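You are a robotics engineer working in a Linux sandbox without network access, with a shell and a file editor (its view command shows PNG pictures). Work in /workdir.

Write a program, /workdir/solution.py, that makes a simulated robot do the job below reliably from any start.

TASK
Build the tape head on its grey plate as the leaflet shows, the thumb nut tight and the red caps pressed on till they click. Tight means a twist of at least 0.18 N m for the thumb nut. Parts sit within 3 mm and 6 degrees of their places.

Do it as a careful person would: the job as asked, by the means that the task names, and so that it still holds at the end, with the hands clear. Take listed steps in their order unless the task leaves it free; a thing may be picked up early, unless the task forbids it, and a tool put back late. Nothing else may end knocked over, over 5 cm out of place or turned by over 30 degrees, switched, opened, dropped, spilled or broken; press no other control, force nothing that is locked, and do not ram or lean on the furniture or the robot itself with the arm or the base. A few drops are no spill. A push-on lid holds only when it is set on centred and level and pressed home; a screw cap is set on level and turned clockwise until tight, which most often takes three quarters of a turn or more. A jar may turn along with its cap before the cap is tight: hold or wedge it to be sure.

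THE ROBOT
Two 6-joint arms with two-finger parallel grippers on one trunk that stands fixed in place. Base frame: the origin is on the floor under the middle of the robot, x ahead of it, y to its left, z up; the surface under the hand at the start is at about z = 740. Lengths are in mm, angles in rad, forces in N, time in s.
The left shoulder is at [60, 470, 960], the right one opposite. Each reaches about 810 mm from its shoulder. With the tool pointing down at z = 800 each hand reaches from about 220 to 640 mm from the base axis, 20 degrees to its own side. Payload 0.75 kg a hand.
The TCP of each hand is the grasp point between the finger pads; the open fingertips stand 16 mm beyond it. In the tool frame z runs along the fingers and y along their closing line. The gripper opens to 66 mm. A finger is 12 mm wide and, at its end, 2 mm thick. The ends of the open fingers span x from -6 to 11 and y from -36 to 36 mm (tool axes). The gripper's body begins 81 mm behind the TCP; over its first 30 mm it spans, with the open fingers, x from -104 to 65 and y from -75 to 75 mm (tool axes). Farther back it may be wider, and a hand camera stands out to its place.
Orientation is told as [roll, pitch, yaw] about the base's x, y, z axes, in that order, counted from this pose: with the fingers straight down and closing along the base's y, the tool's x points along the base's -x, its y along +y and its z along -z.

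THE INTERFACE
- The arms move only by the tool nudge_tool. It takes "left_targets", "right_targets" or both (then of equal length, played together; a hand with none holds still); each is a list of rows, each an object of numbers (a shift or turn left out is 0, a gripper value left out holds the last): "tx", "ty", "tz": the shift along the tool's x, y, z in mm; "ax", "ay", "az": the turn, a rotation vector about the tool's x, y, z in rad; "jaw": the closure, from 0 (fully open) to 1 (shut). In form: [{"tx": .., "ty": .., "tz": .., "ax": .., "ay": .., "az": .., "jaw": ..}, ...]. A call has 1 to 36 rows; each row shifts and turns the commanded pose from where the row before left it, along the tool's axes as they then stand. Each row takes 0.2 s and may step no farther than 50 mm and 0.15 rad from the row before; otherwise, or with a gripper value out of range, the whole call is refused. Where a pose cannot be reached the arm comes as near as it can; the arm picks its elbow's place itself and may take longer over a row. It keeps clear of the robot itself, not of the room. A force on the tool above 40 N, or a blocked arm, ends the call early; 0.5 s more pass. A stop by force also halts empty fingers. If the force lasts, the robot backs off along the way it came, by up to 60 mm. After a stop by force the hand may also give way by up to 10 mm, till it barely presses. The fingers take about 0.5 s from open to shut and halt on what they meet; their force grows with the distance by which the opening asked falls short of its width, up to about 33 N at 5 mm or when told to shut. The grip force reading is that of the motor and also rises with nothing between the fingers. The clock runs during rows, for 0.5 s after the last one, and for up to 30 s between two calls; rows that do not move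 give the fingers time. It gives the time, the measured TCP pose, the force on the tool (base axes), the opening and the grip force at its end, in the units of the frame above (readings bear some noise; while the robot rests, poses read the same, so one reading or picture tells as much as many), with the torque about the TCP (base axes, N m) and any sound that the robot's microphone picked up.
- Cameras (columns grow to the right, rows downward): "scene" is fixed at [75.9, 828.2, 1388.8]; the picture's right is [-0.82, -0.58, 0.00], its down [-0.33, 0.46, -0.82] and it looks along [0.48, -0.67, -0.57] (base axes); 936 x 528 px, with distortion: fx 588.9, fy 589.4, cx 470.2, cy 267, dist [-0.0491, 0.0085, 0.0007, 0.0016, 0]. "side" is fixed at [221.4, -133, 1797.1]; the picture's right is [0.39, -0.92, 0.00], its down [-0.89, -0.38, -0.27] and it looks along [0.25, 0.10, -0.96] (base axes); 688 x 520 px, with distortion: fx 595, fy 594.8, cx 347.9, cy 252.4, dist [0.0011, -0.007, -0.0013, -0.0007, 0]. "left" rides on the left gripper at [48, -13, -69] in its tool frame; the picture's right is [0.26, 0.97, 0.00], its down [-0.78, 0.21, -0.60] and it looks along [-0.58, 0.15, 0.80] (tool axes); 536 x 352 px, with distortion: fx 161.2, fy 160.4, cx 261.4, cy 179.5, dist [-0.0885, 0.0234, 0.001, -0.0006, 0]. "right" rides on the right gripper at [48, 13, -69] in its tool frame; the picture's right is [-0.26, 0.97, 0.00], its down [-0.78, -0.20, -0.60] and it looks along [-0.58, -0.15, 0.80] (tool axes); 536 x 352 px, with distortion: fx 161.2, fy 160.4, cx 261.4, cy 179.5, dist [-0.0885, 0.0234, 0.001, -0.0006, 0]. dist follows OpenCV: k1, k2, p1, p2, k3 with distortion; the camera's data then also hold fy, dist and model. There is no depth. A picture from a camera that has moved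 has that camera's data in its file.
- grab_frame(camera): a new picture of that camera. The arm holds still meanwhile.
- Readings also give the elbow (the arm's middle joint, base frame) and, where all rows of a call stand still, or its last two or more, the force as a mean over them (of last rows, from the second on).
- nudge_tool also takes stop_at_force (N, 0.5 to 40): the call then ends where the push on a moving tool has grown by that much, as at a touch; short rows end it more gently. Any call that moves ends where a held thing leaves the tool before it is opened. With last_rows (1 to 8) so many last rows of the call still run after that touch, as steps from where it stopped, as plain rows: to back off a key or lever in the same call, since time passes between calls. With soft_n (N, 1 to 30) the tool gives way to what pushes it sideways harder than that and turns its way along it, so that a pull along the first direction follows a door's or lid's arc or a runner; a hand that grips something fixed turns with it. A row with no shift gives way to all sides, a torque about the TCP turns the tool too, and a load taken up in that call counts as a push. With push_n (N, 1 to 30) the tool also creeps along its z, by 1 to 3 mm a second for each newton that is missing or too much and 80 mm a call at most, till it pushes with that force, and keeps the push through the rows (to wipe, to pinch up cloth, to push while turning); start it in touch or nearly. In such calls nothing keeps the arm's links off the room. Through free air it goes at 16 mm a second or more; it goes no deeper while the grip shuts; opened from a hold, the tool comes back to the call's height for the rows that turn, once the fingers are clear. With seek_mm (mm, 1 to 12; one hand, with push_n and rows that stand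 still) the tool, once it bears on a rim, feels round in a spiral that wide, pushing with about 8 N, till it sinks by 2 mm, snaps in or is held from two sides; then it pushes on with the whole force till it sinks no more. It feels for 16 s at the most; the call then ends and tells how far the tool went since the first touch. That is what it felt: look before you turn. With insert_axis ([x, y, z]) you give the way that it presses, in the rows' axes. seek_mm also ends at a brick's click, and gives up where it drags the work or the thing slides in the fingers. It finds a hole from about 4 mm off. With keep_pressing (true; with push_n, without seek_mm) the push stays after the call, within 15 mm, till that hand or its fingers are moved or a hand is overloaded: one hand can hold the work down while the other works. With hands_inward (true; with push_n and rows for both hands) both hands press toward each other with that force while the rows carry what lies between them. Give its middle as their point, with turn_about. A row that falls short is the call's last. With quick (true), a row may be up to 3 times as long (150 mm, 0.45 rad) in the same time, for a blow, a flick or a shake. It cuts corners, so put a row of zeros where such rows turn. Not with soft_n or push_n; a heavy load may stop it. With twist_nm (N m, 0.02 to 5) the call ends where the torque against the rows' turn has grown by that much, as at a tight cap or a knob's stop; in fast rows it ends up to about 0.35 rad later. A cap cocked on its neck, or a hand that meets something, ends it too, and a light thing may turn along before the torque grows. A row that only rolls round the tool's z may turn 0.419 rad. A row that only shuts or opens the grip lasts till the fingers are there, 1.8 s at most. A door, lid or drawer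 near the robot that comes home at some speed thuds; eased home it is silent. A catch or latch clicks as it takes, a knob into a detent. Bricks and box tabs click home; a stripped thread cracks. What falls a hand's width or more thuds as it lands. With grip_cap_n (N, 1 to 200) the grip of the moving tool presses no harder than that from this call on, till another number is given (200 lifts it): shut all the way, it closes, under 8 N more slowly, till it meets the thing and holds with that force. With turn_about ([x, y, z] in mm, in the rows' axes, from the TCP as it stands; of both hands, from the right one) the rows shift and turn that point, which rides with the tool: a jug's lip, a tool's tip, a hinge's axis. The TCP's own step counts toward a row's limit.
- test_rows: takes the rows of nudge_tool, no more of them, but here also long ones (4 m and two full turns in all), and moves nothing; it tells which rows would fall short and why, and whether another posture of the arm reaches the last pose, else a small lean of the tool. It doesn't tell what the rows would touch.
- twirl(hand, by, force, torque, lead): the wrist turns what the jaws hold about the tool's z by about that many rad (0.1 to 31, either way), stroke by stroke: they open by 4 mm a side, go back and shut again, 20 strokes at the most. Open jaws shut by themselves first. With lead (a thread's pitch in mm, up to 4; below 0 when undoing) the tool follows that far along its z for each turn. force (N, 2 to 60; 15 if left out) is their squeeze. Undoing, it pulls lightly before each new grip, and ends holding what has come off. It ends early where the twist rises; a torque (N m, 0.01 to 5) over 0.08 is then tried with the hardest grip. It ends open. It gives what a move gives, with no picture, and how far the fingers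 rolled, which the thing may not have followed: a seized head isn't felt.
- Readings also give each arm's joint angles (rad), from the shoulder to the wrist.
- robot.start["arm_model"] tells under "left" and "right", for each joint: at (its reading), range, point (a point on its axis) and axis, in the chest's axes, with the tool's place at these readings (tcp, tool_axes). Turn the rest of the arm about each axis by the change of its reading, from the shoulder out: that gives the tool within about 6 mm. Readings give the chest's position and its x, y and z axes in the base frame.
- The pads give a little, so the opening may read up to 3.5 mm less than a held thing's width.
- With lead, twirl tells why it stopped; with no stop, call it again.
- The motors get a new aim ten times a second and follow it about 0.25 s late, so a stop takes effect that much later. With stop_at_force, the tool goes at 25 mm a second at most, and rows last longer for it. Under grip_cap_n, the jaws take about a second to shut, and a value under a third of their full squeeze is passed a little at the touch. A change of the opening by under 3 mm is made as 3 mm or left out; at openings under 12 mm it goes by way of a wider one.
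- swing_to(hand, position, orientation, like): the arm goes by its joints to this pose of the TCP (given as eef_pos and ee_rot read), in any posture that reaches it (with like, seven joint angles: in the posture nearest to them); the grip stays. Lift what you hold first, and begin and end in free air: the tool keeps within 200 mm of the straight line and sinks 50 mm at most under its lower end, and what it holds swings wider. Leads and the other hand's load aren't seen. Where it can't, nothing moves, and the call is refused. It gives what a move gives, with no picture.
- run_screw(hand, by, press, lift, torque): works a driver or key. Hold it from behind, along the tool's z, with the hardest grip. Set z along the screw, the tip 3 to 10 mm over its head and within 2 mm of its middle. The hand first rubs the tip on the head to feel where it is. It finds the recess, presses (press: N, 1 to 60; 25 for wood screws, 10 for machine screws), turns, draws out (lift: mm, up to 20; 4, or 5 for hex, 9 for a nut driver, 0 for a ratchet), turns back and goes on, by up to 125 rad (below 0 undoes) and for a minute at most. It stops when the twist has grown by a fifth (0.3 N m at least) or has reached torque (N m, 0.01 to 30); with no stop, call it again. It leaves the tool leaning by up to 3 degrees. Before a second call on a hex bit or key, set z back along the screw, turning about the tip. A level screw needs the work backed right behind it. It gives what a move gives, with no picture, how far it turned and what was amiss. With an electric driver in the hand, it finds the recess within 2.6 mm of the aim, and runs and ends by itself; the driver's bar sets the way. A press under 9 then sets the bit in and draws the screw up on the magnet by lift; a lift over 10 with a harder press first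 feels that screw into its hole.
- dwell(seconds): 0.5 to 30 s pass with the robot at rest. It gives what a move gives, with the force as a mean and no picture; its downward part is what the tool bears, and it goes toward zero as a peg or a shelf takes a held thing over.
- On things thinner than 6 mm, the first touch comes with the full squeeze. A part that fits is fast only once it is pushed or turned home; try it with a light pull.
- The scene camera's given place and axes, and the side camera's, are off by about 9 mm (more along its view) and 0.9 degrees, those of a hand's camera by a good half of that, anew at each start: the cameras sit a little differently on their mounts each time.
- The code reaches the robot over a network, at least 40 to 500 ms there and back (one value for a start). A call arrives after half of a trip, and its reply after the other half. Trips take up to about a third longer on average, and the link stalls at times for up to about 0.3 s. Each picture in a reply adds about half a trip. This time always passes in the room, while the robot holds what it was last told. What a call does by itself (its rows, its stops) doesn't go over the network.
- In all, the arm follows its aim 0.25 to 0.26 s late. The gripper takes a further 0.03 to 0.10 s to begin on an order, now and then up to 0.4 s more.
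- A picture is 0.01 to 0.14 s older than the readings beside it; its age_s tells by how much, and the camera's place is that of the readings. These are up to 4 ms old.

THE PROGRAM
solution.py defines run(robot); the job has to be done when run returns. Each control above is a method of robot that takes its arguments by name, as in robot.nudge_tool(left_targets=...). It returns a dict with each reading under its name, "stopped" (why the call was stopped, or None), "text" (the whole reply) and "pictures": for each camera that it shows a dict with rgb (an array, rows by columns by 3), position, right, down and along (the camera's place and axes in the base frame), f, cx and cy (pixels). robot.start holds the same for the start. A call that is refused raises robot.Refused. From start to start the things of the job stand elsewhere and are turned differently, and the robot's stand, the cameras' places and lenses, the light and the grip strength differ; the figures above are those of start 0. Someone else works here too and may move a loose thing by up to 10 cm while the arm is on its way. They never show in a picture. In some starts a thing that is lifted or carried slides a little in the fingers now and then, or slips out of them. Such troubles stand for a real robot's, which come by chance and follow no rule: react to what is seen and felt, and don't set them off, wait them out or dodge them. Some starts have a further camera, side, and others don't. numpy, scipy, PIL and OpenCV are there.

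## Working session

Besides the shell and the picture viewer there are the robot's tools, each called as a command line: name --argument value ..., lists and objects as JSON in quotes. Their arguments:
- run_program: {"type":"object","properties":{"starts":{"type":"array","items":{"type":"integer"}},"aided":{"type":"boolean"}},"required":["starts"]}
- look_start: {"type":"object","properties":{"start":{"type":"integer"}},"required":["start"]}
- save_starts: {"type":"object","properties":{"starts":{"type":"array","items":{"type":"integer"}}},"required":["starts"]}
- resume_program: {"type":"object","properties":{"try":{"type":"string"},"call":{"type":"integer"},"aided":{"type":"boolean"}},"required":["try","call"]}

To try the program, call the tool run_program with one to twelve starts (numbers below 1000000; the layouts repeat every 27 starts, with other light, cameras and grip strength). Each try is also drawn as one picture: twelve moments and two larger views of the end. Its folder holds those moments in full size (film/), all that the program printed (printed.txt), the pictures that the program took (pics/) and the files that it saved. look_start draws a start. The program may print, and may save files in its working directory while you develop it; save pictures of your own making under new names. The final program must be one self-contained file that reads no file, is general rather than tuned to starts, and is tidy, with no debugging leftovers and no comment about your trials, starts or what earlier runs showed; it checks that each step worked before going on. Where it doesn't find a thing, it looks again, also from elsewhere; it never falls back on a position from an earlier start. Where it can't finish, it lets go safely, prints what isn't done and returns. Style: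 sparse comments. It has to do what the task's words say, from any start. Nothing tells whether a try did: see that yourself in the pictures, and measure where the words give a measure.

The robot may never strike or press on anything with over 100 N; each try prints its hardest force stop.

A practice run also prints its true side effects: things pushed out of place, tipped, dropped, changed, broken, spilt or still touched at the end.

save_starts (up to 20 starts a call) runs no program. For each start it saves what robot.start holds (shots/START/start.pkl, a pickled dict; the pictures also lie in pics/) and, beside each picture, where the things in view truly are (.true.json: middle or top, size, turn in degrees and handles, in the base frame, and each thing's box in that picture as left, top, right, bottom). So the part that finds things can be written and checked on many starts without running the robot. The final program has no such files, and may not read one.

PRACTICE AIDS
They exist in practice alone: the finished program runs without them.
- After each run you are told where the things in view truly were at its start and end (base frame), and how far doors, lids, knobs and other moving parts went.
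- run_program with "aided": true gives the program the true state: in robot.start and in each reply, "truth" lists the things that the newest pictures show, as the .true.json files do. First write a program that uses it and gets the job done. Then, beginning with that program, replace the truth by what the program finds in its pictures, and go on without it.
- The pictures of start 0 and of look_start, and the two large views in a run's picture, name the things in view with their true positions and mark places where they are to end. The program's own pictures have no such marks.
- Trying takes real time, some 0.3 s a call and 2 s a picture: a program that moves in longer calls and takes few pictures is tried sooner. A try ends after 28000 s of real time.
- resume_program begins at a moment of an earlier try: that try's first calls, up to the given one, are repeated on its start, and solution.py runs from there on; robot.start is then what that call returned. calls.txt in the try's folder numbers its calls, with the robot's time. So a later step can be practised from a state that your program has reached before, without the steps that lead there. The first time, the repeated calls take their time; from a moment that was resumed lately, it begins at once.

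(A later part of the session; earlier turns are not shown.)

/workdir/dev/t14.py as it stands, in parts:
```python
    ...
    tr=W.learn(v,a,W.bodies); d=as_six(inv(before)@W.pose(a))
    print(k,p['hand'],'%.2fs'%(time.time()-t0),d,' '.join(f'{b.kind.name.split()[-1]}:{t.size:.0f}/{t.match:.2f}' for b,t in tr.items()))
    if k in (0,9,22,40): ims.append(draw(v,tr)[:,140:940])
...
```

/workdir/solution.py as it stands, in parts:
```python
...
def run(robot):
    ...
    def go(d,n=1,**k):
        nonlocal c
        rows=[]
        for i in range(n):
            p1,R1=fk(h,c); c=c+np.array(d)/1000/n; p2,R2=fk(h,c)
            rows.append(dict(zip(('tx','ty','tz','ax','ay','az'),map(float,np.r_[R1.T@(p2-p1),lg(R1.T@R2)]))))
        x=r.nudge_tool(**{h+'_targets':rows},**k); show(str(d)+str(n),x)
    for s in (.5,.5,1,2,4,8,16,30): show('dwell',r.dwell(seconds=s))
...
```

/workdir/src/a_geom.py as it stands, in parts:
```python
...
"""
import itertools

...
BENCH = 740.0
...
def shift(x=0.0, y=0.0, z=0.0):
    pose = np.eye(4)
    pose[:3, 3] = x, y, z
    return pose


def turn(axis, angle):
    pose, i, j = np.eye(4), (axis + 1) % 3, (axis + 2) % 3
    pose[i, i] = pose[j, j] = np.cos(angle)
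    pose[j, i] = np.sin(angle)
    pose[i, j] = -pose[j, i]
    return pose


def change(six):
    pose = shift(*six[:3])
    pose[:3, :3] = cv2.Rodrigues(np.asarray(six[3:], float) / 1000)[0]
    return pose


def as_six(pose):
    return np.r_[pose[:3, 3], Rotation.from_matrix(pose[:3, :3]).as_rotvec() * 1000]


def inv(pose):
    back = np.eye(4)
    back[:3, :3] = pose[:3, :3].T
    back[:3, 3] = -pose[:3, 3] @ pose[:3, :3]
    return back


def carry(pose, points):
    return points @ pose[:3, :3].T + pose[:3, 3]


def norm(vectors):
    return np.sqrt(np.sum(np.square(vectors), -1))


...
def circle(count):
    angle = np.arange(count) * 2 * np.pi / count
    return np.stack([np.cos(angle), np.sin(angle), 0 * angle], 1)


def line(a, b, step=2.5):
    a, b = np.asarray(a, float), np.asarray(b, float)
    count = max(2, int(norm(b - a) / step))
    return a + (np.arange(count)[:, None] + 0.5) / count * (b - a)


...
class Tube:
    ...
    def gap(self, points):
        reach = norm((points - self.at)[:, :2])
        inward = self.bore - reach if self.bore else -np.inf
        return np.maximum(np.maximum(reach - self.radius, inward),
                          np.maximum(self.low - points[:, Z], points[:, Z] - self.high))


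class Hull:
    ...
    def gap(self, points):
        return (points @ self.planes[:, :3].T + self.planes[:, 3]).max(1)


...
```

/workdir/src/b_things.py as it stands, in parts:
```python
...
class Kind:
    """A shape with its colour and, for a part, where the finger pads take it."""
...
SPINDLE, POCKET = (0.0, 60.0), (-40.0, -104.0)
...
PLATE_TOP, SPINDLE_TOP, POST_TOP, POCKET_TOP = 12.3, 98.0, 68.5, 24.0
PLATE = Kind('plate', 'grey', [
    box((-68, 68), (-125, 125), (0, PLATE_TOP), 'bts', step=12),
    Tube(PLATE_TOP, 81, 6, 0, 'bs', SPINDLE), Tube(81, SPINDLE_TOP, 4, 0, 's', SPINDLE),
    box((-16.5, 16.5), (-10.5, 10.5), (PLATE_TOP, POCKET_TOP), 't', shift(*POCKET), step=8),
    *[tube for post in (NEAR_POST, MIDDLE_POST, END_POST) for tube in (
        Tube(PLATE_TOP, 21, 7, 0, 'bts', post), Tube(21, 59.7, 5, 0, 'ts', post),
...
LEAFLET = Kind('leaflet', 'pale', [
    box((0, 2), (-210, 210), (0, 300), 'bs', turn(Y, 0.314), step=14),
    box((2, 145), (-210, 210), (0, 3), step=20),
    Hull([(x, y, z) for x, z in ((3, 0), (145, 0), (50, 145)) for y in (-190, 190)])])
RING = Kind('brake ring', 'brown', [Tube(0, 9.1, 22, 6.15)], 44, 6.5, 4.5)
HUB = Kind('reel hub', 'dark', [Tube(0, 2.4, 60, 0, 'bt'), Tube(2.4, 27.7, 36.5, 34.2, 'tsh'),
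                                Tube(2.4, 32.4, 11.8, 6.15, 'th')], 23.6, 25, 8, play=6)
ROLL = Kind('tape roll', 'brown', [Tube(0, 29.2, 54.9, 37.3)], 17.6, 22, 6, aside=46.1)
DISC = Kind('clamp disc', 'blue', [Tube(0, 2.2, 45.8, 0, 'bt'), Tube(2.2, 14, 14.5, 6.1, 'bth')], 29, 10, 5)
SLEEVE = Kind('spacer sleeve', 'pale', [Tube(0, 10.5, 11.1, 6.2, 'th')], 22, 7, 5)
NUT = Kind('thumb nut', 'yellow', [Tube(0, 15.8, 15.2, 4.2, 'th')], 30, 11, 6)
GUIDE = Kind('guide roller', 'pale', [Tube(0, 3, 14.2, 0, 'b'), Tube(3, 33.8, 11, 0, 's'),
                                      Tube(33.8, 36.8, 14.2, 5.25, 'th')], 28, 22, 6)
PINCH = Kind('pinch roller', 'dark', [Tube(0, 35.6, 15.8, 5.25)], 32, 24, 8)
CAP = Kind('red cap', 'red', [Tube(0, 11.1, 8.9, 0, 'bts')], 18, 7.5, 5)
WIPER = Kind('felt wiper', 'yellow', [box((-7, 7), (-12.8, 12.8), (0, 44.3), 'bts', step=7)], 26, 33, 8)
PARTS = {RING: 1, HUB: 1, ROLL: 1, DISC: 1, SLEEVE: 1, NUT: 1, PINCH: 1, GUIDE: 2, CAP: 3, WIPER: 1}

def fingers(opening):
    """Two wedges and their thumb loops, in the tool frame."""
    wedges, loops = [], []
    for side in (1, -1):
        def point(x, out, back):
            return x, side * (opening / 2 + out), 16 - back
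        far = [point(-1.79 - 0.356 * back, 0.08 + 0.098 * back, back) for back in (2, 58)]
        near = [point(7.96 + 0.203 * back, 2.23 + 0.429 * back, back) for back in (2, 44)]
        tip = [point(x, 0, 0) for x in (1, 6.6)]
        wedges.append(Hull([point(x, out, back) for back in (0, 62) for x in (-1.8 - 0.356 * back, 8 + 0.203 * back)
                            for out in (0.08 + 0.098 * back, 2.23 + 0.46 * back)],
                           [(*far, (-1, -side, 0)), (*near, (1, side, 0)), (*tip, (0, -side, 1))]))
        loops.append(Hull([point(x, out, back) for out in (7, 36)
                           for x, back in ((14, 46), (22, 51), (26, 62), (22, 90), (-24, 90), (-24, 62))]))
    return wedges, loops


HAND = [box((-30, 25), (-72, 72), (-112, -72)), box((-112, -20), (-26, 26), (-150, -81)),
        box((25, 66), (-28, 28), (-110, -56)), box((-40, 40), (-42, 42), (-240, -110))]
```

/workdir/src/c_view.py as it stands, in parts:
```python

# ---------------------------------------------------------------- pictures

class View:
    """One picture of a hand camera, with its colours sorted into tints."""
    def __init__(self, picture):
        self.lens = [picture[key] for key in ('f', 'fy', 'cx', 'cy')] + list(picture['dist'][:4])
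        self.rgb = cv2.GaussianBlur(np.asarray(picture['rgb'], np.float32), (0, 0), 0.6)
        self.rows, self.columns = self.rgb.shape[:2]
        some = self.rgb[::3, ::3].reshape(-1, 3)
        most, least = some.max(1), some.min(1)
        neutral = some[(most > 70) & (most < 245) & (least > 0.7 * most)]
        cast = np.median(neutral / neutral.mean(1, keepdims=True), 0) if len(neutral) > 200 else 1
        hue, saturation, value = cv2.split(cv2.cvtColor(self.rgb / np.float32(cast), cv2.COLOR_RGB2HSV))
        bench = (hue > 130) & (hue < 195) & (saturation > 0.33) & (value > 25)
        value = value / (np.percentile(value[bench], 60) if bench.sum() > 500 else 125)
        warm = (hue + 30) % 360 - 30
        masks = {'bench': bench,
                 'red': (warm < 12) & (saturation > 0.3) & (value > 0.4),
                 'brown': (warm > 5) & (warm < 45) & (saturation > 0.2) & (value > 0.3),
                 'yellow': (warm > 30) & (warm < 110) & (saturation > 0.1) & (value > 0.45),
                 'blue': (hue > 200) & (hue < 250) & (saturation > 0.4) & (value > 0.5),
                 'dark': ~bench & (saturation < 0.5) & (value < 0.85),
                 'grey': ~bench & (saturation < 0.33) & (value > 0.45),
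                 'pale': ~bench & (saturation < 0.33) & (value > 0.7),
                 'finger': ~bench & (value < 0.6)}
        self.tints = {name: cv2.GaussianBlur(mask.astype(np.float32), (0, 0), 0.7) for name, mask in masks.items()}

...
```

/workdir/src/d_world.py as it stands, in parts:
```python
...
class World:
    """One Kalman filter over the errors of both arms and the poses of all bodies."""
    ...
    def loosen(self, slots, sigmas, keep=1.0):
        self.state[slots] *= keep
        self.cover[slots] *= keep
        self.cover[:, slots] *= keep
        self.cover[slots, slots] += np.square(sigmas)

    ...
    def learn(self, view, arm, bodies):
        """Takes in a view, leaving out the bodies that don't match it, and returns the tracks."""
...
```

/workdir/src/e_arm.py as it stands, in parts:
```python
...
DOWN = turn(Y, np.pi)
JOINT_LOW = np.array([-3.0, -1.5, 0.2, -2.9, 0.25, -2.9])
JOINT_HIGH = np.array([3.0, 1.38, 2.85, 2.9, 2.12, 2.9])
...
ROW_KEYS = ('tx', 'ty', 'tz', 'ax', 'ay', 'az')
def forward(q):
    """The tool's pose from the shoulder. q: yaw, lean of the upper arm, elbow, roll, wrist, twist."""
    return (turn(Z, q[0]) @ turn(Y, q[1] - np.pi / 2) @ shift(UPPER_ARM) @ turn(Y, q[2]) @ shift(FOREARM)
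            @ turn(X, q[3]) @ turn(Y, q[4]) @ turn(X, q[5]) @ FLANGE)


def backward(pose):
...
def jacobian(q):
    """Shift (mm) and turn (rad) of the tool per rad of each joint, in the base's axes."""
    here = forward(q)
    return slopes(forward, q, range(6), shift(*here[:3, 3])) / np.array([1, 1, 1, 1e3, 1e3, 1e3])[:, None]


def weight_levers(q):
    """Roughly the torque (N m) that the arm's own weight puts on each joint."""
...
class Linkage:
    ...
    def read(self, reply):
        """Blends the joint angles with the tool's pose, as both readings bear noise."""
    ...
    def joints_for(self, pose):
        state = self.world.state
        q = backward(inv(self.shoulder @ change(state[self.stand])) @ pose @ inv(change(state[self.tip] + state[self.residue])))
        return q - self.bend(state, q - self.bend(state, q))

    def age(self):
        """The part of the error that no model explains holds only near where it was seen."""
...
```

View /workdir/v/a.png

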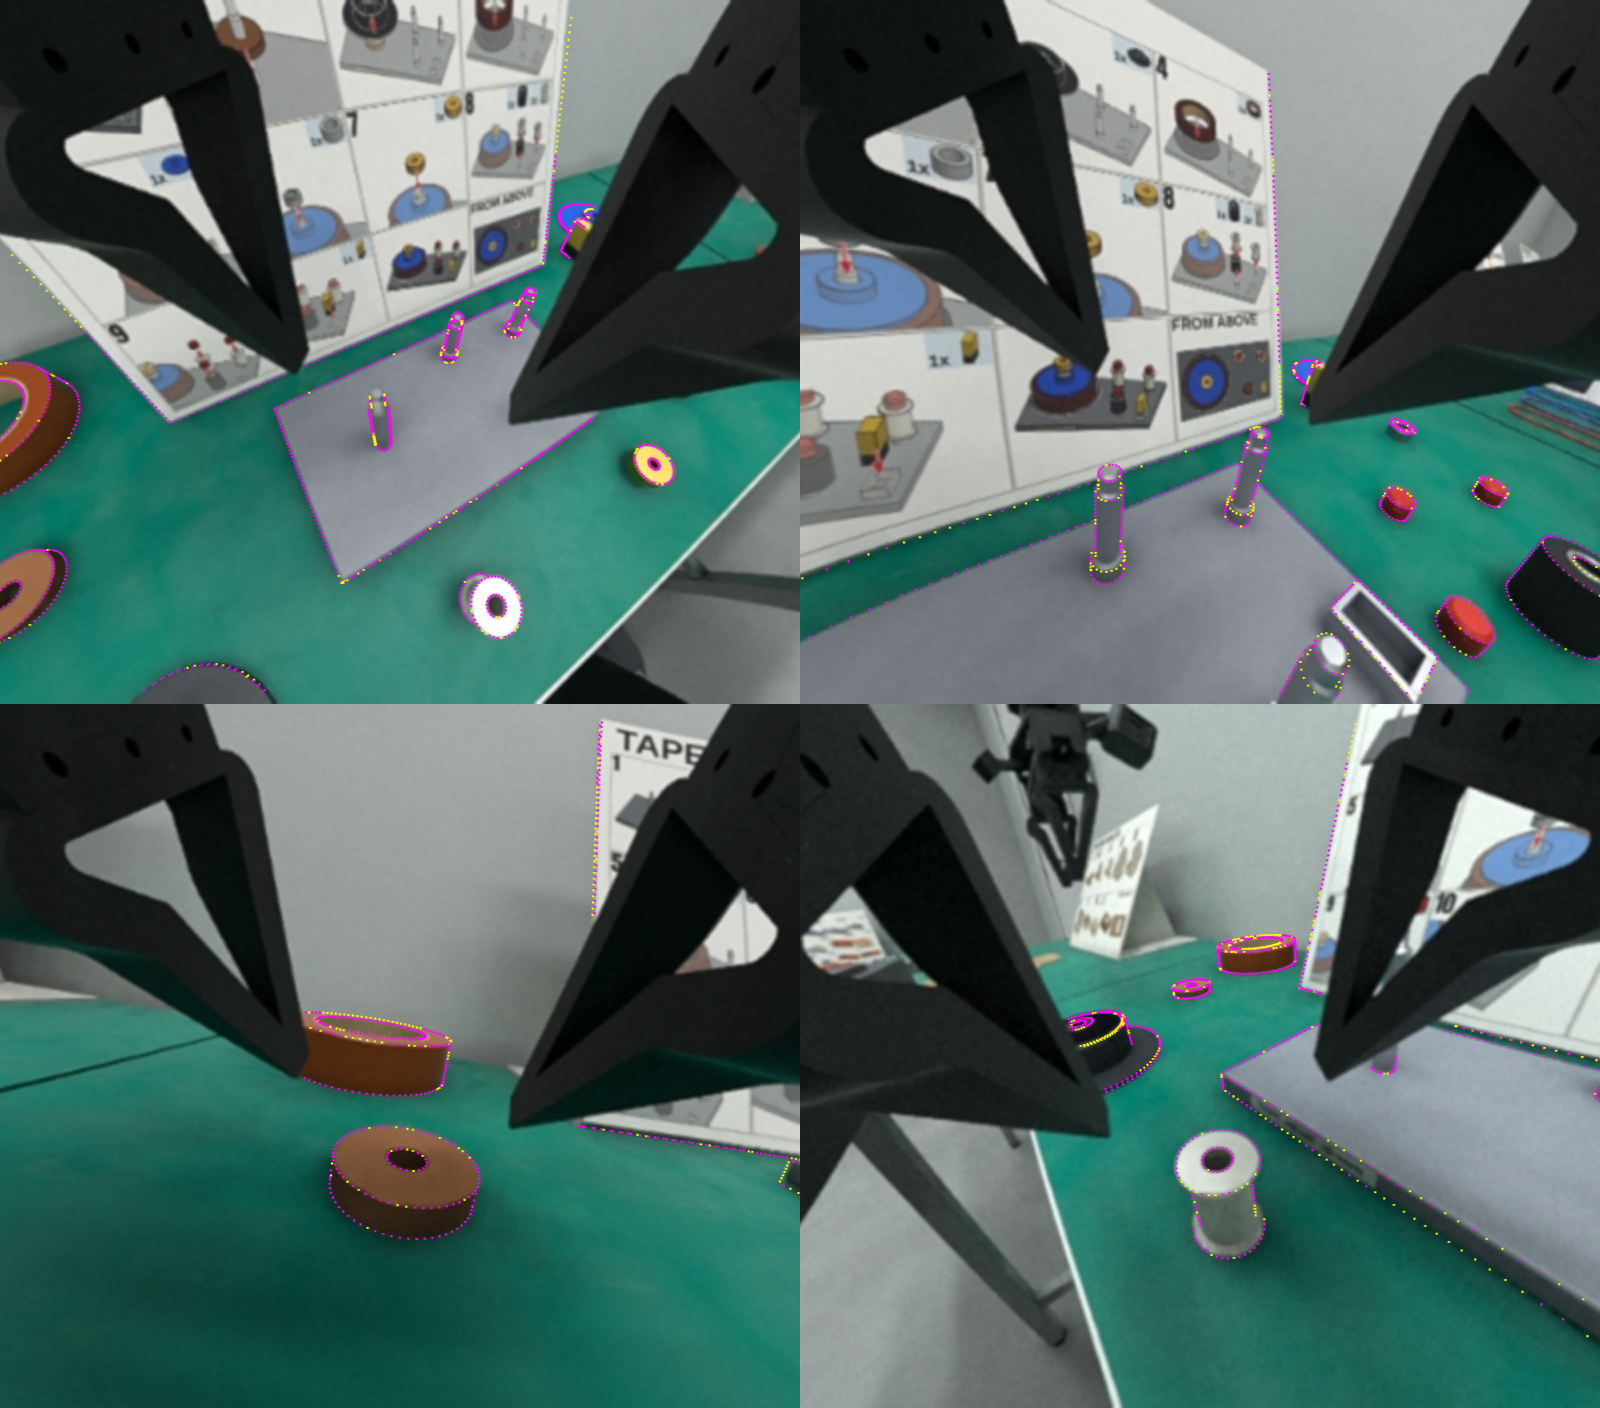

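```bash
cd /workdir/src; python3 - <<'E'
import re
def sub(f,a,b):
    s=open(f).read(); assert a in s,(f,a); open(f,'w').write(s.replace(a,b))
s=open('c_view.py').read()
i=s.index("        bench = (hue > 130)"); j=s.index("        self.tints =")
s=s[:i]+'''        green = (hue > 130) & (hue < 195)
        bench = green & (saturation > 0.4) & (value > 40)
        value = value / (np.percentile(value[bench], 60) if bench.sum() > 500 else 125)
        colour, warm = (saturation - 0.3) * value, (hue + 30) % 360 - 30
        bench = green & (colour > 0.07)
        dull = ~bench & (colour < 0.1)
        yellow = (warm > 30) & (warm < 110) & (saturation > 0.1) & (value > 0.45)
        masks = {'bench': bench, 'grey': dull, 'dark': dull & (value < 0.85), 'pale': dull & (value > 0.55),
                 'red': (warm < 12) & (saturation > 0.3) & (value > 0.3),
                 'brown': (warm > 5) & (warm < 50) & (saturation > 0.2) & (value > 0.2),
                 'blue': (hue > 200) & (hue < 250) & (saturation > 0.4) & (value > 0.4),
                 'yellow': yellow, 'felt': yellow | dull & (value < 0.5), 'finger': dull & (value < 0.6)}
'''+s[j:]
open('c_view.py','w').write(s)
sub('b_things.py','turn(Y, 0.314)','turn(Y, 0.349)')
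sub('b_things.py',"Kind('felt wiper', 'yellow'","Kind('felt wiper', 'felt'")
sub('b_things.py','def fingers(opening):','@functools.lru_cache(maxsize=64)\ndef fingers(opening):')
sub('a_geom.py','import itertools','import functools\nimport itertools')
E
cat >> e_arm.py <<'E'

class Stopped(Exception):
    """A move ended early."""


class Arm(Linkage):
    """Moves a linkage. Its joints are soft, so each is aimed past its goal by its sag and friction."""

    FRICTION = np.array([3, 10, 7, 2, 4, 3]) / 1000
    SAG = np.array([0, 1.7, 1.8, 0, 0, 0]) / 1000
    STIFFNESS = np.array([60, 130, 120, 20, 25, 10.0])

    def __init__(self, robot, world, name):
        super().__init__(world, name)
        self.robot, self.held = robot, None
        self.trim = np.array([-self.FRICTION, self.FRICTION])
        self.take(robot.start)
        self.aim = self.told

    @property
    def pose(self):
        return self.world.pose(self)

    def take(self, reply):
        self.read(reply)
        self.reply, self.force = reply, np.array(reply[self.name + '_force'])

    def swing(self, q):
        """An absolute move in free air, after which the commanded pose is known again."""
        aim = forward(q - self.SAG * weight_levers(q))
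        goal = shift(z=BENCH) @ self.shoulder @ aim
        like = np.insert((q - (0, 0.1955, -0.1957, 0, 0, 0)) * (-self.side, 1, 1, -self.side, 1, -self.side), 2, 0)
        self.take(self.robot.swing_to(
            hand=self.name, position=goal[:3, 3].tolist(), like=like.tolist(),
            orientation=Rotation.from_matrix(goal[:3, :3] @ DOWN[:3, :3]).as_euler('xyz').tolist()))
        self.aim = aim

    def send(self, rows, **options):
        self.take(self.robot.nudge_tool(**{self.name + '_targets': rows}, **options))
        if self.reply['stopped']:
            self.aim = self.told
            raise Stopped(self.reply['stopped'])

    def follow(self, path, push=0.0, learn=True):
        """Runs through joint positions, a row each, and ends pushing down with push (N)."""
        sense, last, rows = np.zeros(6), self.q, []
        for q in [*path, path[-1]]:
            sense, last = np.clip(sense + (q - last) / 1.5e-3, -1, 1), q
            extra = ((1 - sense) * self.trim[0] + (1 + sense) * self.trim[1]) / 2 - self.SAG * weight_levers(q)
            if push:
                extra = extra - jacobian(q)[Z] / 1000 * push / self.STIFFNESS
            goal, start = forward(q + extra), self.aim
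            whole = as_six(inv(start) @ goal)
            count = 1 + int(max(norm(whole[:3]) / 45, norm(whole[3:]) / 140))
            for k in range(count):
                aim = start @ change(whole * (k + 1) / count)
                step = as_six(inv(self.aim) @ aim) / (1, 1, 1, 1e3, 1e3, 1e3)
                rows.append(dict(zip(ROW_KEYS, step.tolist())))
                self.aim = aim
        for first in range(0, len(rows), 36):
            self.send(rows[first:first + 36])
        if learn:
            miss = np.clip(path[-1] - self.q, -0.015, 0.015) * (np.abs(sense) > 0.6)
            self.trim += miss * np.where(np.array([sense < 0, sense > 0]), 0.8, 0.3)
            band = np.clip((self.trim[1] - self.trim[0]) / 2, 0.3 * self.FRICTION, 2.5 * self.FRICTION)
            lead = np.where(sense > 0, self.trim[1] - band, self.trim[0] + band)
            self.trim = np.array([lead - band, lead + band])

    def slide(self, goal, step=4.0, **options):
        """A straight move of the tool, by step (mm) a row."""
        start = self.pose
        whole = as_six(inv(start) @ goal)
        count = 1 + int(max(norm(whole[:3]), norm(whole[3:]) / 6) / step)
        self.follow([self.joints_for(start @ change(whole * (k + 1) / count)) for k in range(count)], **options)

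    def settle(self, goal, within=0.4, tries=4):
        for _ in range(tries):
            miss = goal[:3, 3] - self.pose[:3, 3]
            if norm(miss * (1, 1, 0.5)) < within and norm(as_six(inv(goal) @ self.pose)[3:]) < 15 * within:
                break
            self.slide(goal)

    def grip(self, opening, **options):
        self.send([{'jaw': float(np.clip(1 - opening / 66, 0, 1))}], **options)

    def view(self):
        self.age()
        return View(self.robot.grab_frame(camera=self.name)['pictures'][self.name])

E
cat > f_room.py <<'E'

# ---------------------------------------------------------------- keeping clear

def stance(place, heading, lean):
    """The tool at a place, turned to a heading and leaning that way about its closing line."""
    return shift(*place) @ turn(Z, heading) @ turn(Y, -lean) @ DOWN


def heading_of(pose):
    return np.arctan2(-pose[0, 1], pose[1, 1])


class Room:
    """The obstacles as they are known now, for one hand with a given opening and load."""

    def __init__(self, job, arm, opening, load=None, ignore=()):
        world = job.world
        self.arm, self.wall, self.front = arm, job.wall, job.front
        self.cloud = np.vstack([carry(world.pose(body), body.kind.skin) for body in world.bodies
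                                if body not in ignore and not isinstance(body.parent, Arm)] + [[(0, 0, -999)]])
        wedges, loops = fingers(round(opening))
        self.solids = [(s, 2.0) for s in wedges] + [(s, 5.0) for s in loops] + [(s, 12.0) for s in HAND]
        self.corners = np.vstack([solid.skin for solid, _ in self.solids])
        self.margins = np.concatenate([[margin] * len(solid.skin) for solid, margin in self.solids])
        self.load = load

    def spare(self, tool, loaded=True):
        """The least room (mm) left beyond the margins, up to 25."""
        corners = carry(tool, self.corners)
        room = min(25, np.min(self.wall - 8 - corners[:, X] - self.margins),
                   np.min(np.where(self.margins > 2, corners[:, Z] - self.margins, 25)))
        near = carry(inv(tool), self.cloud)
        near = near[norm(near - (0, 0, -100)) < 215]
        if len(near):
            room = min(room, *(solid.gap(near).min() - margin for solid, margin in self.solids))
            if self.load and loaded:
                kind, pose = self.load
                local = carry(inv(pose), near)
                room = min(room, *(solid.gap(local).min() - 4 for solid in kind.solids))
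        return room

    def reaches(self, tool):
        q = self.arm.joints_for(tool)
        return bool(np.all(q > JOINT_LOW) and np.all(q < JOINT_HIGH))

    def route(self, start, goal):
        """Tool poses from start to goal: up, across and down, as low and direct as is clear."""
        turning = Rotation.from_matrix(start[:3, :3].T @ goal[:3, :3]).as_rotvec() * 1000
        allowed = min(0, self.spare(start), self.spare(goal)) - 1
        a, b, best = start[:3, 3], goal[:3, 3], None
        options = itertools.product((0, 20, 45, 75, 110, 160), (0, 50, 110, 180))
        for rise, back in sorted(options, key=lambda option: option[0] + 1.5 * option[1]):
            top = max(a[Z], b[Z]) + rise
            ends = [np.array([p[X] - back, p[Y], top]) for p in (a, b)]
            stops = [(a, 0), ((*a[:2], top), 0), (ends[0], 0), (ends[1], 1), ((*b[:2], top), 1), (b, 1)]
            poses = []
            for (p, u), (r, v) in zip(stops, stops[1:]):
                length = max(norm(np.subtract(r, p)), (v - u) * norm(turning) / 5)
                count = int(np.ceil(length / 20 - 0.02))
                for t in np.arange(1, count + 1) / max(count, 1):
                    poses.append(start @ change(np.r_[0, 0, 0, turning * (u + t * (v - u))]))
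                    poses[-1][:3, 3] = np.add(p, t * np.subtract(r, p))
            room = 25
            for pose in poses:
                apart = min(norm(pose[:2, 3] - a[:2]), norm(pose[:2, 3] - b[:2]))
                room = min(room, self.spare(pose) - min(6, apart / 5) if self.reaches(pose) else -99)
                if best and room <= best[0] or room < -30:
                    break
            else:
                best = room, poses + [goal]
            if room >= allowed:
                break
        return best[1] if best and best[0] > allowed - 6 else None

E
cd ../dev; cat > harness.py <<'E'

import pickle, time, os
np.set_printoptions(precision=2,suppress=True,linewidth=190)
NAMES={'brake ring':RING,'reel hub':HUB,'amber tape roll':ROLL,'clamp disc':DISC,'spacer sleeve':SLEEVE,'thumb nut':NUT,'guide roller':GUIDE,'pinch roller':PINCH,'retaining cap':CAP,'felt wiper':WIPER,'tape head plate':PLATE}
class Rec:
    def __init__(s,robot): s.r=robot; s.start=robot.start; s.Refused=robot.Refused; s.n=0; s.f=open('log.pkl','wb'); s.put(('start',{},robot.start)); s.truth=robot.start.get('truth')
    def put(s,x): pickle.dump(x,s.f); s.f.flush()
    def __getattr__(s,n):
        def f(**k):
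            r=getattr(s.r,n)(**k); s.n+=1; s.put((n,k,r))
            if r.get('truth'): s.truth=r['truth']
            extra=[l for l in r.get('text','').split('\n') if l and not l.startswith(('left_','right_','time_s','chest'))]
            if extra and n!='grab_frame': print('   <%d %s>'%(s.n,n),' | '.join(extra)[:400])
            return r
        return f
def draw(view,tracks,k=2):
    im=cv2.resize(np.clip(view.rgb,0,255).astype(np.uint8),None,fx=k,fy=k,interpolation=cv2.INTER_CUBIC)
    for t in tracks.values():
        for u,g in zip(t.pixels,t.good): cv2.circle(im,tuple(np.round((u*k+(k-1)/2)*4).astype(int)),2,(255,0,255) if g else (255,255,0),-1,cv2.LINE_AA,2)
    return im[::-1,::-1]
E
cat > expD.py <<'E'
class Job:
    pass
def run(robot):
    r=Rec(robot); J=Job(); W=J.world=World(); L,R=Arm(r,W,'left'),Arm(r,W,'right'); B={}
    for a in (L,R): W.learn(View(r.start['pictures'][a.name]),a,[a.jaws])
    for t in r.start['truth']:
        if t['name'] in NAMES:
            k=NAMES[t['name']]; yaw=np.radians(t['yaw']) if k is WIPER else 0
            B[k]=W.add(k,shift(*t['centre'][:2])@turn(Z,yaw),np.array([2,2,.02,.05,.05,20 if k in(WIPER,PLATE) else .05]))
        elif t['name']=='leaflet' and 0<t['centre'][1]<250:
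            W.add(LEAFLET,shift(*t['centre'][:2])@turn(Z,np.radians(t['yaw']+90))@shift(-72.5),np.array([4,4,.5,.05,10,20]))
    P=B[PLATE]; c=W.pose(P)[:3,3]; J.wall=c[0]+248; J.front=c[0]-180
    def look(a,tag=''):
        v=a.view(); before=a.pose; tr=W.learn(v,a,W.bodies); d=as_six(inv(before)@a.pose)
        print(r.n,'look',tag,d,' '.join(f'{b.kind.name.split()[-1]}:{t.size:.0f}/{t.match:.2f}' for b,t in tr.items()))
        if a.held: print('     held',W.state[a.held.slots],np.sqrt(np.diag(W.cover))[a.held.slots],[(t['centre'],t['tilt']) for t in r.truth if NAMES.get(t['name']) is a.held.kind])
        cv2.imwrite(f'o{r.n:04d}.jpg',draw(v,tr)[...,::-1])
    def go(a,goal):
        load=(a.held.kind,inv(a.pose)@W.pose(a.held)) if a.held else None
        p=Room(J,a,a.opening,load).route(a.pose,goal); a.follow([a.joints_for(x) for x in p]); print(r.n,'go',len(p),as_six(inv(goal)@a.pose),a.trim.ravel()*1000)
    def radial(a,p): d=p[:2]-a.shoulder[:2,3]; return np.arctan2(d[1],d[0])
    R.swing(R.joints_for(stance((280,-450,260),0,0)))
    L.swing(L.joints_for(stance((330,260,220),-.5,.3))); L.slide(shift(z=-10)@L.pose); look(L)
    for p,h,l in (((c[0]-90,c[1]+90,150),-.5,.3),((c[0]-90,c[1]+20,140),0,0),((c[0]-60,c[1]+230,130),-.2,.3)): go(L,stance(p,h,l)); look(L)
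    def grip(k,lean,side=1):
        return stance((0,k.aside*side,k.grip_height),0,lean)@shift(-2,0,k.depth-16)
    for k,seat,lean in ((RING,PLATE_TOP,.25),(HUB,22,.2)):
        b=B[k]; g=grip(k,lean); T=lambda:shift(*W.pose(b)[:3,3])@turn(Z,radial(L,W.pose(b)[:3,3]))@g
        go(L,shift(z=55)@T()); L.grip(k.width+2*k.play); W.loosen(b.slots,3*STANDING); look(L,'hover')
        L.slide(shift(z=22)@T()); print(as_six(inv(shift(z=22)@T())@L.pose)); look(L,'low')
        for z in (12,5,0): L.slide(shift(z=z)@T(),step=3); print(z,as_six(inv(shift(z=z)@T())@L.pose))
        L.settle(T()); print(as_six(inv(T())@L.pose)); look(L,'at')
        L.grip(0); print('grip',L.opening,L.reply['left_gripper_force'],as_six(inv(T())@L.pose))
        hold=inv(L.pose)@shift(*W.pose(b)[:3,3])@turn(Z,heading_of(L.pose)); hold[1,3]=0
        W.put(b,L.pose@hold,[1,.2,.5,5,20,.05],L); L.held=b; look(L,'gripped')
        L.slide(shift(z=25)@L.pose); look(L,'lifted')
        def over(z):
            s=carry(W.pose(P),np.array([*SPINDLE,z])); return shift(*s)@turn(Z,radial(L,s))@inv(inv(L.pose)@W.pose(b))
        def err(z):
            T=W.pose(b); return np.r_[T[:3,3]-carry(W.pose(P),np.array([*SPINDLE,z])),T[:2,2]*1000]
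        go(L,over(SPINDLE_TOP+20)); look(L,'over')
        for z in (12,7,3): L.slide(over(SPINDLE_TOP+z),step=3); print(z,err(SPINDLE_TOP+z))
        look(L,'near'); print(err(SPINDLE_TOP+3)); L.settle(over(SPINDLE_TOP+2)); print('settled',err(SPINDLE_TOP+2))
        for z in (92,86,80,74,66,55,40,30,seat+3,seat,seat-3):
            if z<seat-3: continue
            L.slide(over(z),step=3,learn=False); print(r.n,z,err(z),L.force,L.opening)
            if err(z)[2]>12: break
        look(L,'seated'); T0=W.pose(b); L.grip(k.width+2*k.play); L.held=None; W.put(b,shift(*carry(W.pose(P),np.array([*SPINDLE,seat]))),[.1,.1,1,1,1,.05],P)
        L.slide(shift(z=SPINDLE_TOP+12-seat)@L.pose,step=6); look(L,'after'); print(W.state[b.slots])
    for lean in (0,.5):
        p=np.array([c[0]-60,c[1]+230,0]); T=stance(p,radial(L,p),lean)@shift(-3,0,-16)
        go(L,shift(z=60)@T); L.grip(0); look(L)
        for z in (30,15,8,5,3,2,1,0,-1,-2,-3,-5,-8,-12,-16,-20):
            L.slide(shift(z=z)@T,learn=z>4); o=backward(L.aim)-L.q
            print(z,(L.pose@shift(3,0,16))[:3,3]-p,L.force,'o',o*1000,'tau',jacobian(L.q).T@np.r_[L.force/1000,L.reply['left_moment']])
        L.slide(shift(z=60)@T)
E
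cat > build.sh <<'E'
#!/bin/sh
cd /workdir; if [ -n "$1" ]; then cat src/[a-y]_*.py dev/harness.py dev/$1.py > solution.py; else cat src/[a-z]_*.py > solution.py; fi; python3 -m py_compile solution.py
E
chmod +x build.sh; ./build.sh expD
```

```text
(no output)
```

run_program --starts '[1,3]' --aided true

```text
start 1: the program crashed; ended at 196 s after 113 calls; force stops 0; side effects: none; picture: runs/008_start1/film.png
truly, at the start (base frame, mm): brake ring middle [421.0, 449.0, 745.0], turned -81.0 degrees; reel hub middle [337.0, 329.0, 757.0], turned 18.0 degrees; amber tape roll middle [585.0, 400.0, 755.0], turned 135.0 degrees; clamp disc middle [545.0, -284.0, 748.0], turned -162.0 degrees; spacer sleeve middle [414.0, -250.0, 746.0], turned -86.0 degrees; guide roller middle [300.0, -172.0, 759.0], turned 141.0 degrees; pinch roller middle [641.0, -206.0, 759.0], turned -102.0 degrees; guide roller middle [381.0, -296.0, 759.0], turned 91.0 degrees; felt wiper middle [405.0, -134.0, 763.0], turned 61.0 degrees; thumb nut middle [634.0, -291.0, 748.0], turned 90.0 degrees; retaining cap middle [398.0, -197.0, 747.0], turned -82.0 degrees; retaining cap middle [496.0, -116.0, 747.0], turned -145.0 degrees; retaining cap middle [554.0, -161.0, 747.0], turned -21.0 degrees; tape head plate middle [435.0, 78.0, 789.0], turned -90.0 degrees; leaflet middle [611.0, 78.0, 883.0], turned -90.0 degrees; red plug middle [219.0, -434.0, 746.0], turned -90.0 degrees
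truly, at the end (base frame, mm): brake ring middle [435.0, 138.0, 759.0], turned -120.0 degrees; reel hub middle [435.0, 138.0, 781.0], turned 4.0 degrees; amber tape roll middle [585.0, 400.0, 755.0], turned 135.0 degrees; clamp disc middle [545.0, -284.0, 748.0], turned -162.0 degrees; spacer sleeve middle [414.0, -250.0, 746.0], turned -86.0 degrees; guide roller middle [300.0, -172.0, 759.0], turned 141.0 degrees; pinch roller middle [641.0, -206.0, 759.0], turned -102.0 degrees; guide roller middle [381.0, -296.0, 759.0], turned 91.0 degrees; felt wiper middle [405.0, -134.0, 763.0], turned 61.0 degrees; thumb nut middle [634.0, -291.0, 748.0], turned 90.0 degrees; retaining cap middle [398.0, -197.0, 747.0], turned -82.0 degrees; retaining cap middle [496.0, -116.0, 747.0], turned -145.0 degrees; retaining cap middle [554.0, -161.0, 747.0], turned -21.0 degrees; tape head plate middle [435.0, 78.0, 789.0], turned -90.0 degrees; red plug middle [219.0, -466.0, 746.0], turned -90.0 degrees; red plug middle [219.0, -434.0, 746.0], turned -90.0 degrees
 0.69 -0.93 -0.49  0.27  0.18  0.03]
   <105 nudge_tool> left joints allow a turn about the tool's z of: [2.967, -2.967]
-1 [-0.86  0.07 -1.51] [-1.1 -0.6  4. ] o [ -2.05 -11.09  -4.21   2.8    3.08  -8.79] tau [-0.39 -1.06 -0.15 -0.06  0.35  0.03]
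   <106 nudge_tool> left joints allow a turn about the tool's z of: [2.967, -2.967]
-2 [-0.88  0.12 -1.55] [-1.8  1.5  6.4] o [ -3.15 -11.01  -4.39   2.78   0.31  -8.81] tau [ 0.13 -1.71  0.03  0.09  0.54  0.04]
   <107 nudge_tool> left joints allow a turn about the tool's z of: [2.967, -2.967]
-3 [-0.83  0.12 -1.54] [-1.9  1.   9.2] o [-3.31 -5.5  -4.88  2.77 -2.45 -8.84] tau [ 0.01 -2.56 -0.34  0.01  0.69 -0.  ]
   <108 nudge_tool> left joints allow a turn about the tool's z of: [2.967, -2.967]
-5 [-0.68  0.09 -2.01] [-6.4  3.1 15.7] o [-3.52 -1.17 -5.28  2.92 -6.2  -8.72] tau [-0.09 -3.93  0.71 -0.    1.6   0.  ]
   <109 nudge_tool> left joints allow a turn about the tool's z of: [2.967, -2.967]
-8 [-0.65  0.1  -2.03] [-9.   5.5 25.1] o [ -3.74   7.33  -6.45   2.95 -14.43  -8.78] tau [ 0.26 -6.45  0.77  0.06  2.39 -0.01]
   <110 nudge_tool> left joints allow a turn about the tool's z of: [2.967, -2.967]
-12 [-0.36  0.01 -2.08] [-17.1   9.3  34.3] o [ -3.9   18.2   -8.26   2.97 -25.73  -8.87] tau [ 0.07 -8.03  3.07  0.03  4.03  0.02]
   <111 nudge_tool> left joints allow a turn about the tool's z of: [2.967, -2.967]
-16 [-1.07  0.37 -1.57] [-4.2  2.4  9.6] o [ -4.04  31.92  -9.1    3.22 -39.3   -8.78] tau [ 0.09 -2.19  0.76  0.02  1.19 -0.02]
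   <112 nudge_tool> left joints allow a turn about the tool's z of: [2.967, -2.967]
-20 [-0.52  0.29 -2.05] [-8.4  4.9 26.3] o [ -4.1   42.09 -15.05   2.08 -46.95  -7.86] tau [ 0.18 -6.88  0.36  0.03  2.4  -0.02]
   <113 nudge_tool> left joints allow a turn about the tool's z of: [2.967, -2.967]
Traceback (most recent call last):
  File "solution.py", line 788, in run
    go(L,shift(z=60)@T); L.grip(0); look(L)
    ~~^^^^^^^^^^^^^^^^^
  File "solution.py", line 756, in go
    p=Room(J,a,a.opening,load).route(a.pose,goal); a.follow([a.joints_for(x) for x in p]); print(r.n,'go',len(p),as_six(inv(goal)@a.pose),a.trim.ravel()*1000)
                                                                                      ^
TypeError: 'NoneType' object is not iterable

start 3: the program crashed; ended at 151 s after 109 calls; force stops 1, the hardest at 40 N; side effects: none; picture: runs/008_start3/film.png
truly, at the start (base frame, mm): brake ring middle [358.0, 492.0, 745.0], turned 70.0 degrees; reel hub middle [488.0, 448.0, 757.0], turned -59.0 degrees; amber tape roll middle [675.0, 391.0, 755.0], turned -151.0 degrees; clamp disc middle [632.0, -240.0, 748.0], turned 58.0 degrees; spacer sleeve middle [460.0, -66.0, 746.0], turned -7.0 degrees; guide roller middle [345.0, -176.0, 759.0], turned 130.0 degrees; pinch roller middle [408.0, -60.0, 759.0], turned 3.0 degrees; guide roller middle [358.0, -246.0, 759.0], turned 169.0 degrees; felt wiper middle [530.0, -98.0, 763.0], turned -126.0 degrees; thumb nut middle [429.0, -122.0, 748.0], turned 75.0 degrees; retaining cap middle [376.0, 181.0, 747.0], turned -151.0 degrees; retaining cap middle [498.0, -268.0, 747.0], turned 78.0 degrees; retaining cap middle [342.0, 34.0, 747.0], turned 169.0 degrees; tape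 head plate middle [485.0, 128.0, 789.0], turned -90.0 degrees; red plug middle [269.0, -384.0, 746.0], turned -90.0 degrees; red lead middle [383.0, -400.0, 743.0]
truly, at the end (base frame, mm): brake ring middle [485.0, 188.0, 759.0], turned 32.0 degrees; reel hub middle [485.0, 188.0, 781.0], turned -89.0 degrees; amber tape roll middle [675.0, 391.0, 755.0], turned -151.0 degrees; clamp disc middle [632.0, -240.0, 748.0], turned 58.0 degrees; spacer sleeve middle [460.0, -66.0, 746.0], turned -7.0 degrees; guide roller middle [345.0, -176.0, 759.0], turned 130.0 degrees; pinch roller middle [408.0, -60.0, 759.0], turned 3.0 degrees; guide roller middle [358.0, -246.0, 759.0], turned 169.0 degrees; felt wiper middle [530.0, -98.0, 763.0], turned -126.0 degrees; thumb nut middle [429.0, -122.0, 748.0], turned 75.0 degrees; retaining cap middle [376.0, 181.0, 747.0], turned -151.0 degrees; retaining cap middle [498.0, -268.0, 747.0], turned 78.0 degrees; retaining cap middle [342.0, 34.0, 747.0], turned 169.0 degrees; tape head plate middle [485.0, 128.0, 789.0], turned -90.0 degrees; purple plug middle [269.0, -449.0, 746.0], turned -90.0 degrees; purple plug middle [269.0, -481.0, 746.0], turned -90.0 degrees
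of: [2.967, -2.967]
-1 [ 0.61 -0.59  0.22] [-1.5  0.4  5.2] o [ 2.95 -3.38 -7.67  0.45  4.02 -1.28] tau [-0.04 -1.43 -0.04  0.05  0.57  0.02]
   <104 nudge_tool> left joints allow a turn about the tool's z of: [2.967, -2.967]
-2 [ 0.6  -0.63 -0.78] [-1.   0.6  4.6] o [ 3.1  -3.27 -7.13  0.49  3.32 -1.24] tau [ 0.08 -1.28 -0.09  0.07  0.49  0.03]
   <105 nudge_tool> left joints allow a turn about the tool's z of: [2.967, -2.967]
-3 [ 0.54  0.07 -1.39] [-2.8 -0.1  7.1] o [ 1.34 -2.39 -7.52  1.13  0.74 -4.87] tau [-0.42 -1.98  0.05 -0.04  0.75  0.06]
   <106 nudge_tool> left joints allow a turn about the tool's z of: [2.967, -2.967]
-5 [ 0.57  0.1  -1.66] [-7.8  2.8 14.2] o [-1.65  2.42 -7.93  1.33 -2.7  -5.29] tau [ 0.1  -3.62  1.13  0.06  1.81  0.04]
   <107 nudge_tool> left joints allow a turn about the tool's z of: [2.967, -2.967]
-8 [ 0.7   0.08 -1.63] [-10.9   4.6  21.8] o [ -1.81  10.33 -10.05   1.31  -9.99  -5.27] tau [ 0.48 -5.85  1.23  0.09  2.5  -0.03]
   <108 nudge_tool> left joints allow a turn about the tool's z of: [2.967, -2.967]
-12 [ 0.73  0.13 -1.83] [-15.1   5.5  27.9] o [ -2.    20.28 -11.24   1.22 -19.94  -5.26] tau [ 0.29 -7.22  2.08  0.13  3.46  0.02]
   <109 nudge_tool> left joints allow a turn about the tool's z of: [2.967, -2.967] | stops so far: 1, the hardest at 40 N | stopped in row 5 (left hand): the force on the tool passed its limit at 40 N (the readings are from after the stop); the commanded pose is now the measured one
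Traceback (most recent call last):
  File "solution.py", line 790, in run
    L.slide(shift(z=z)@T,learn=z>4); o=backward(L.aim)-L.q
    ~~~~~~~^^^^^^^^^^^^^^^^^^^^^^^^
  File "solution.py", line 627, in slide
    self.follow([self.joints_for(start @ change(whole * (k + 1) / count)) for k in range(count)], **options)
    ~~~~~~~~~~~^^^^^^^^^^^^^^^^^^^^^^^^^^^^^^^^^^^^^^^^^^^^^^^^^^^^^^^^^^^^^^^^^^^^^^^^^^^^^^^^^^^^^^^^^^^^^
  File "solution.py", line 614, in follow
    self.send(rows[first:first + 36])
    ~~~~~~~~~^^^^^^^^^^^^^^^^^^^^^^^^
  File "solution.py", line 595, in send
    raise Stopped(self.reply['stopped'])
<run_path>.Stopped: stopped in row 5 (left hand): the force on the tool passed its limit at 40 N (the readings are from after the stop); the commanded pose is now the measured one
```

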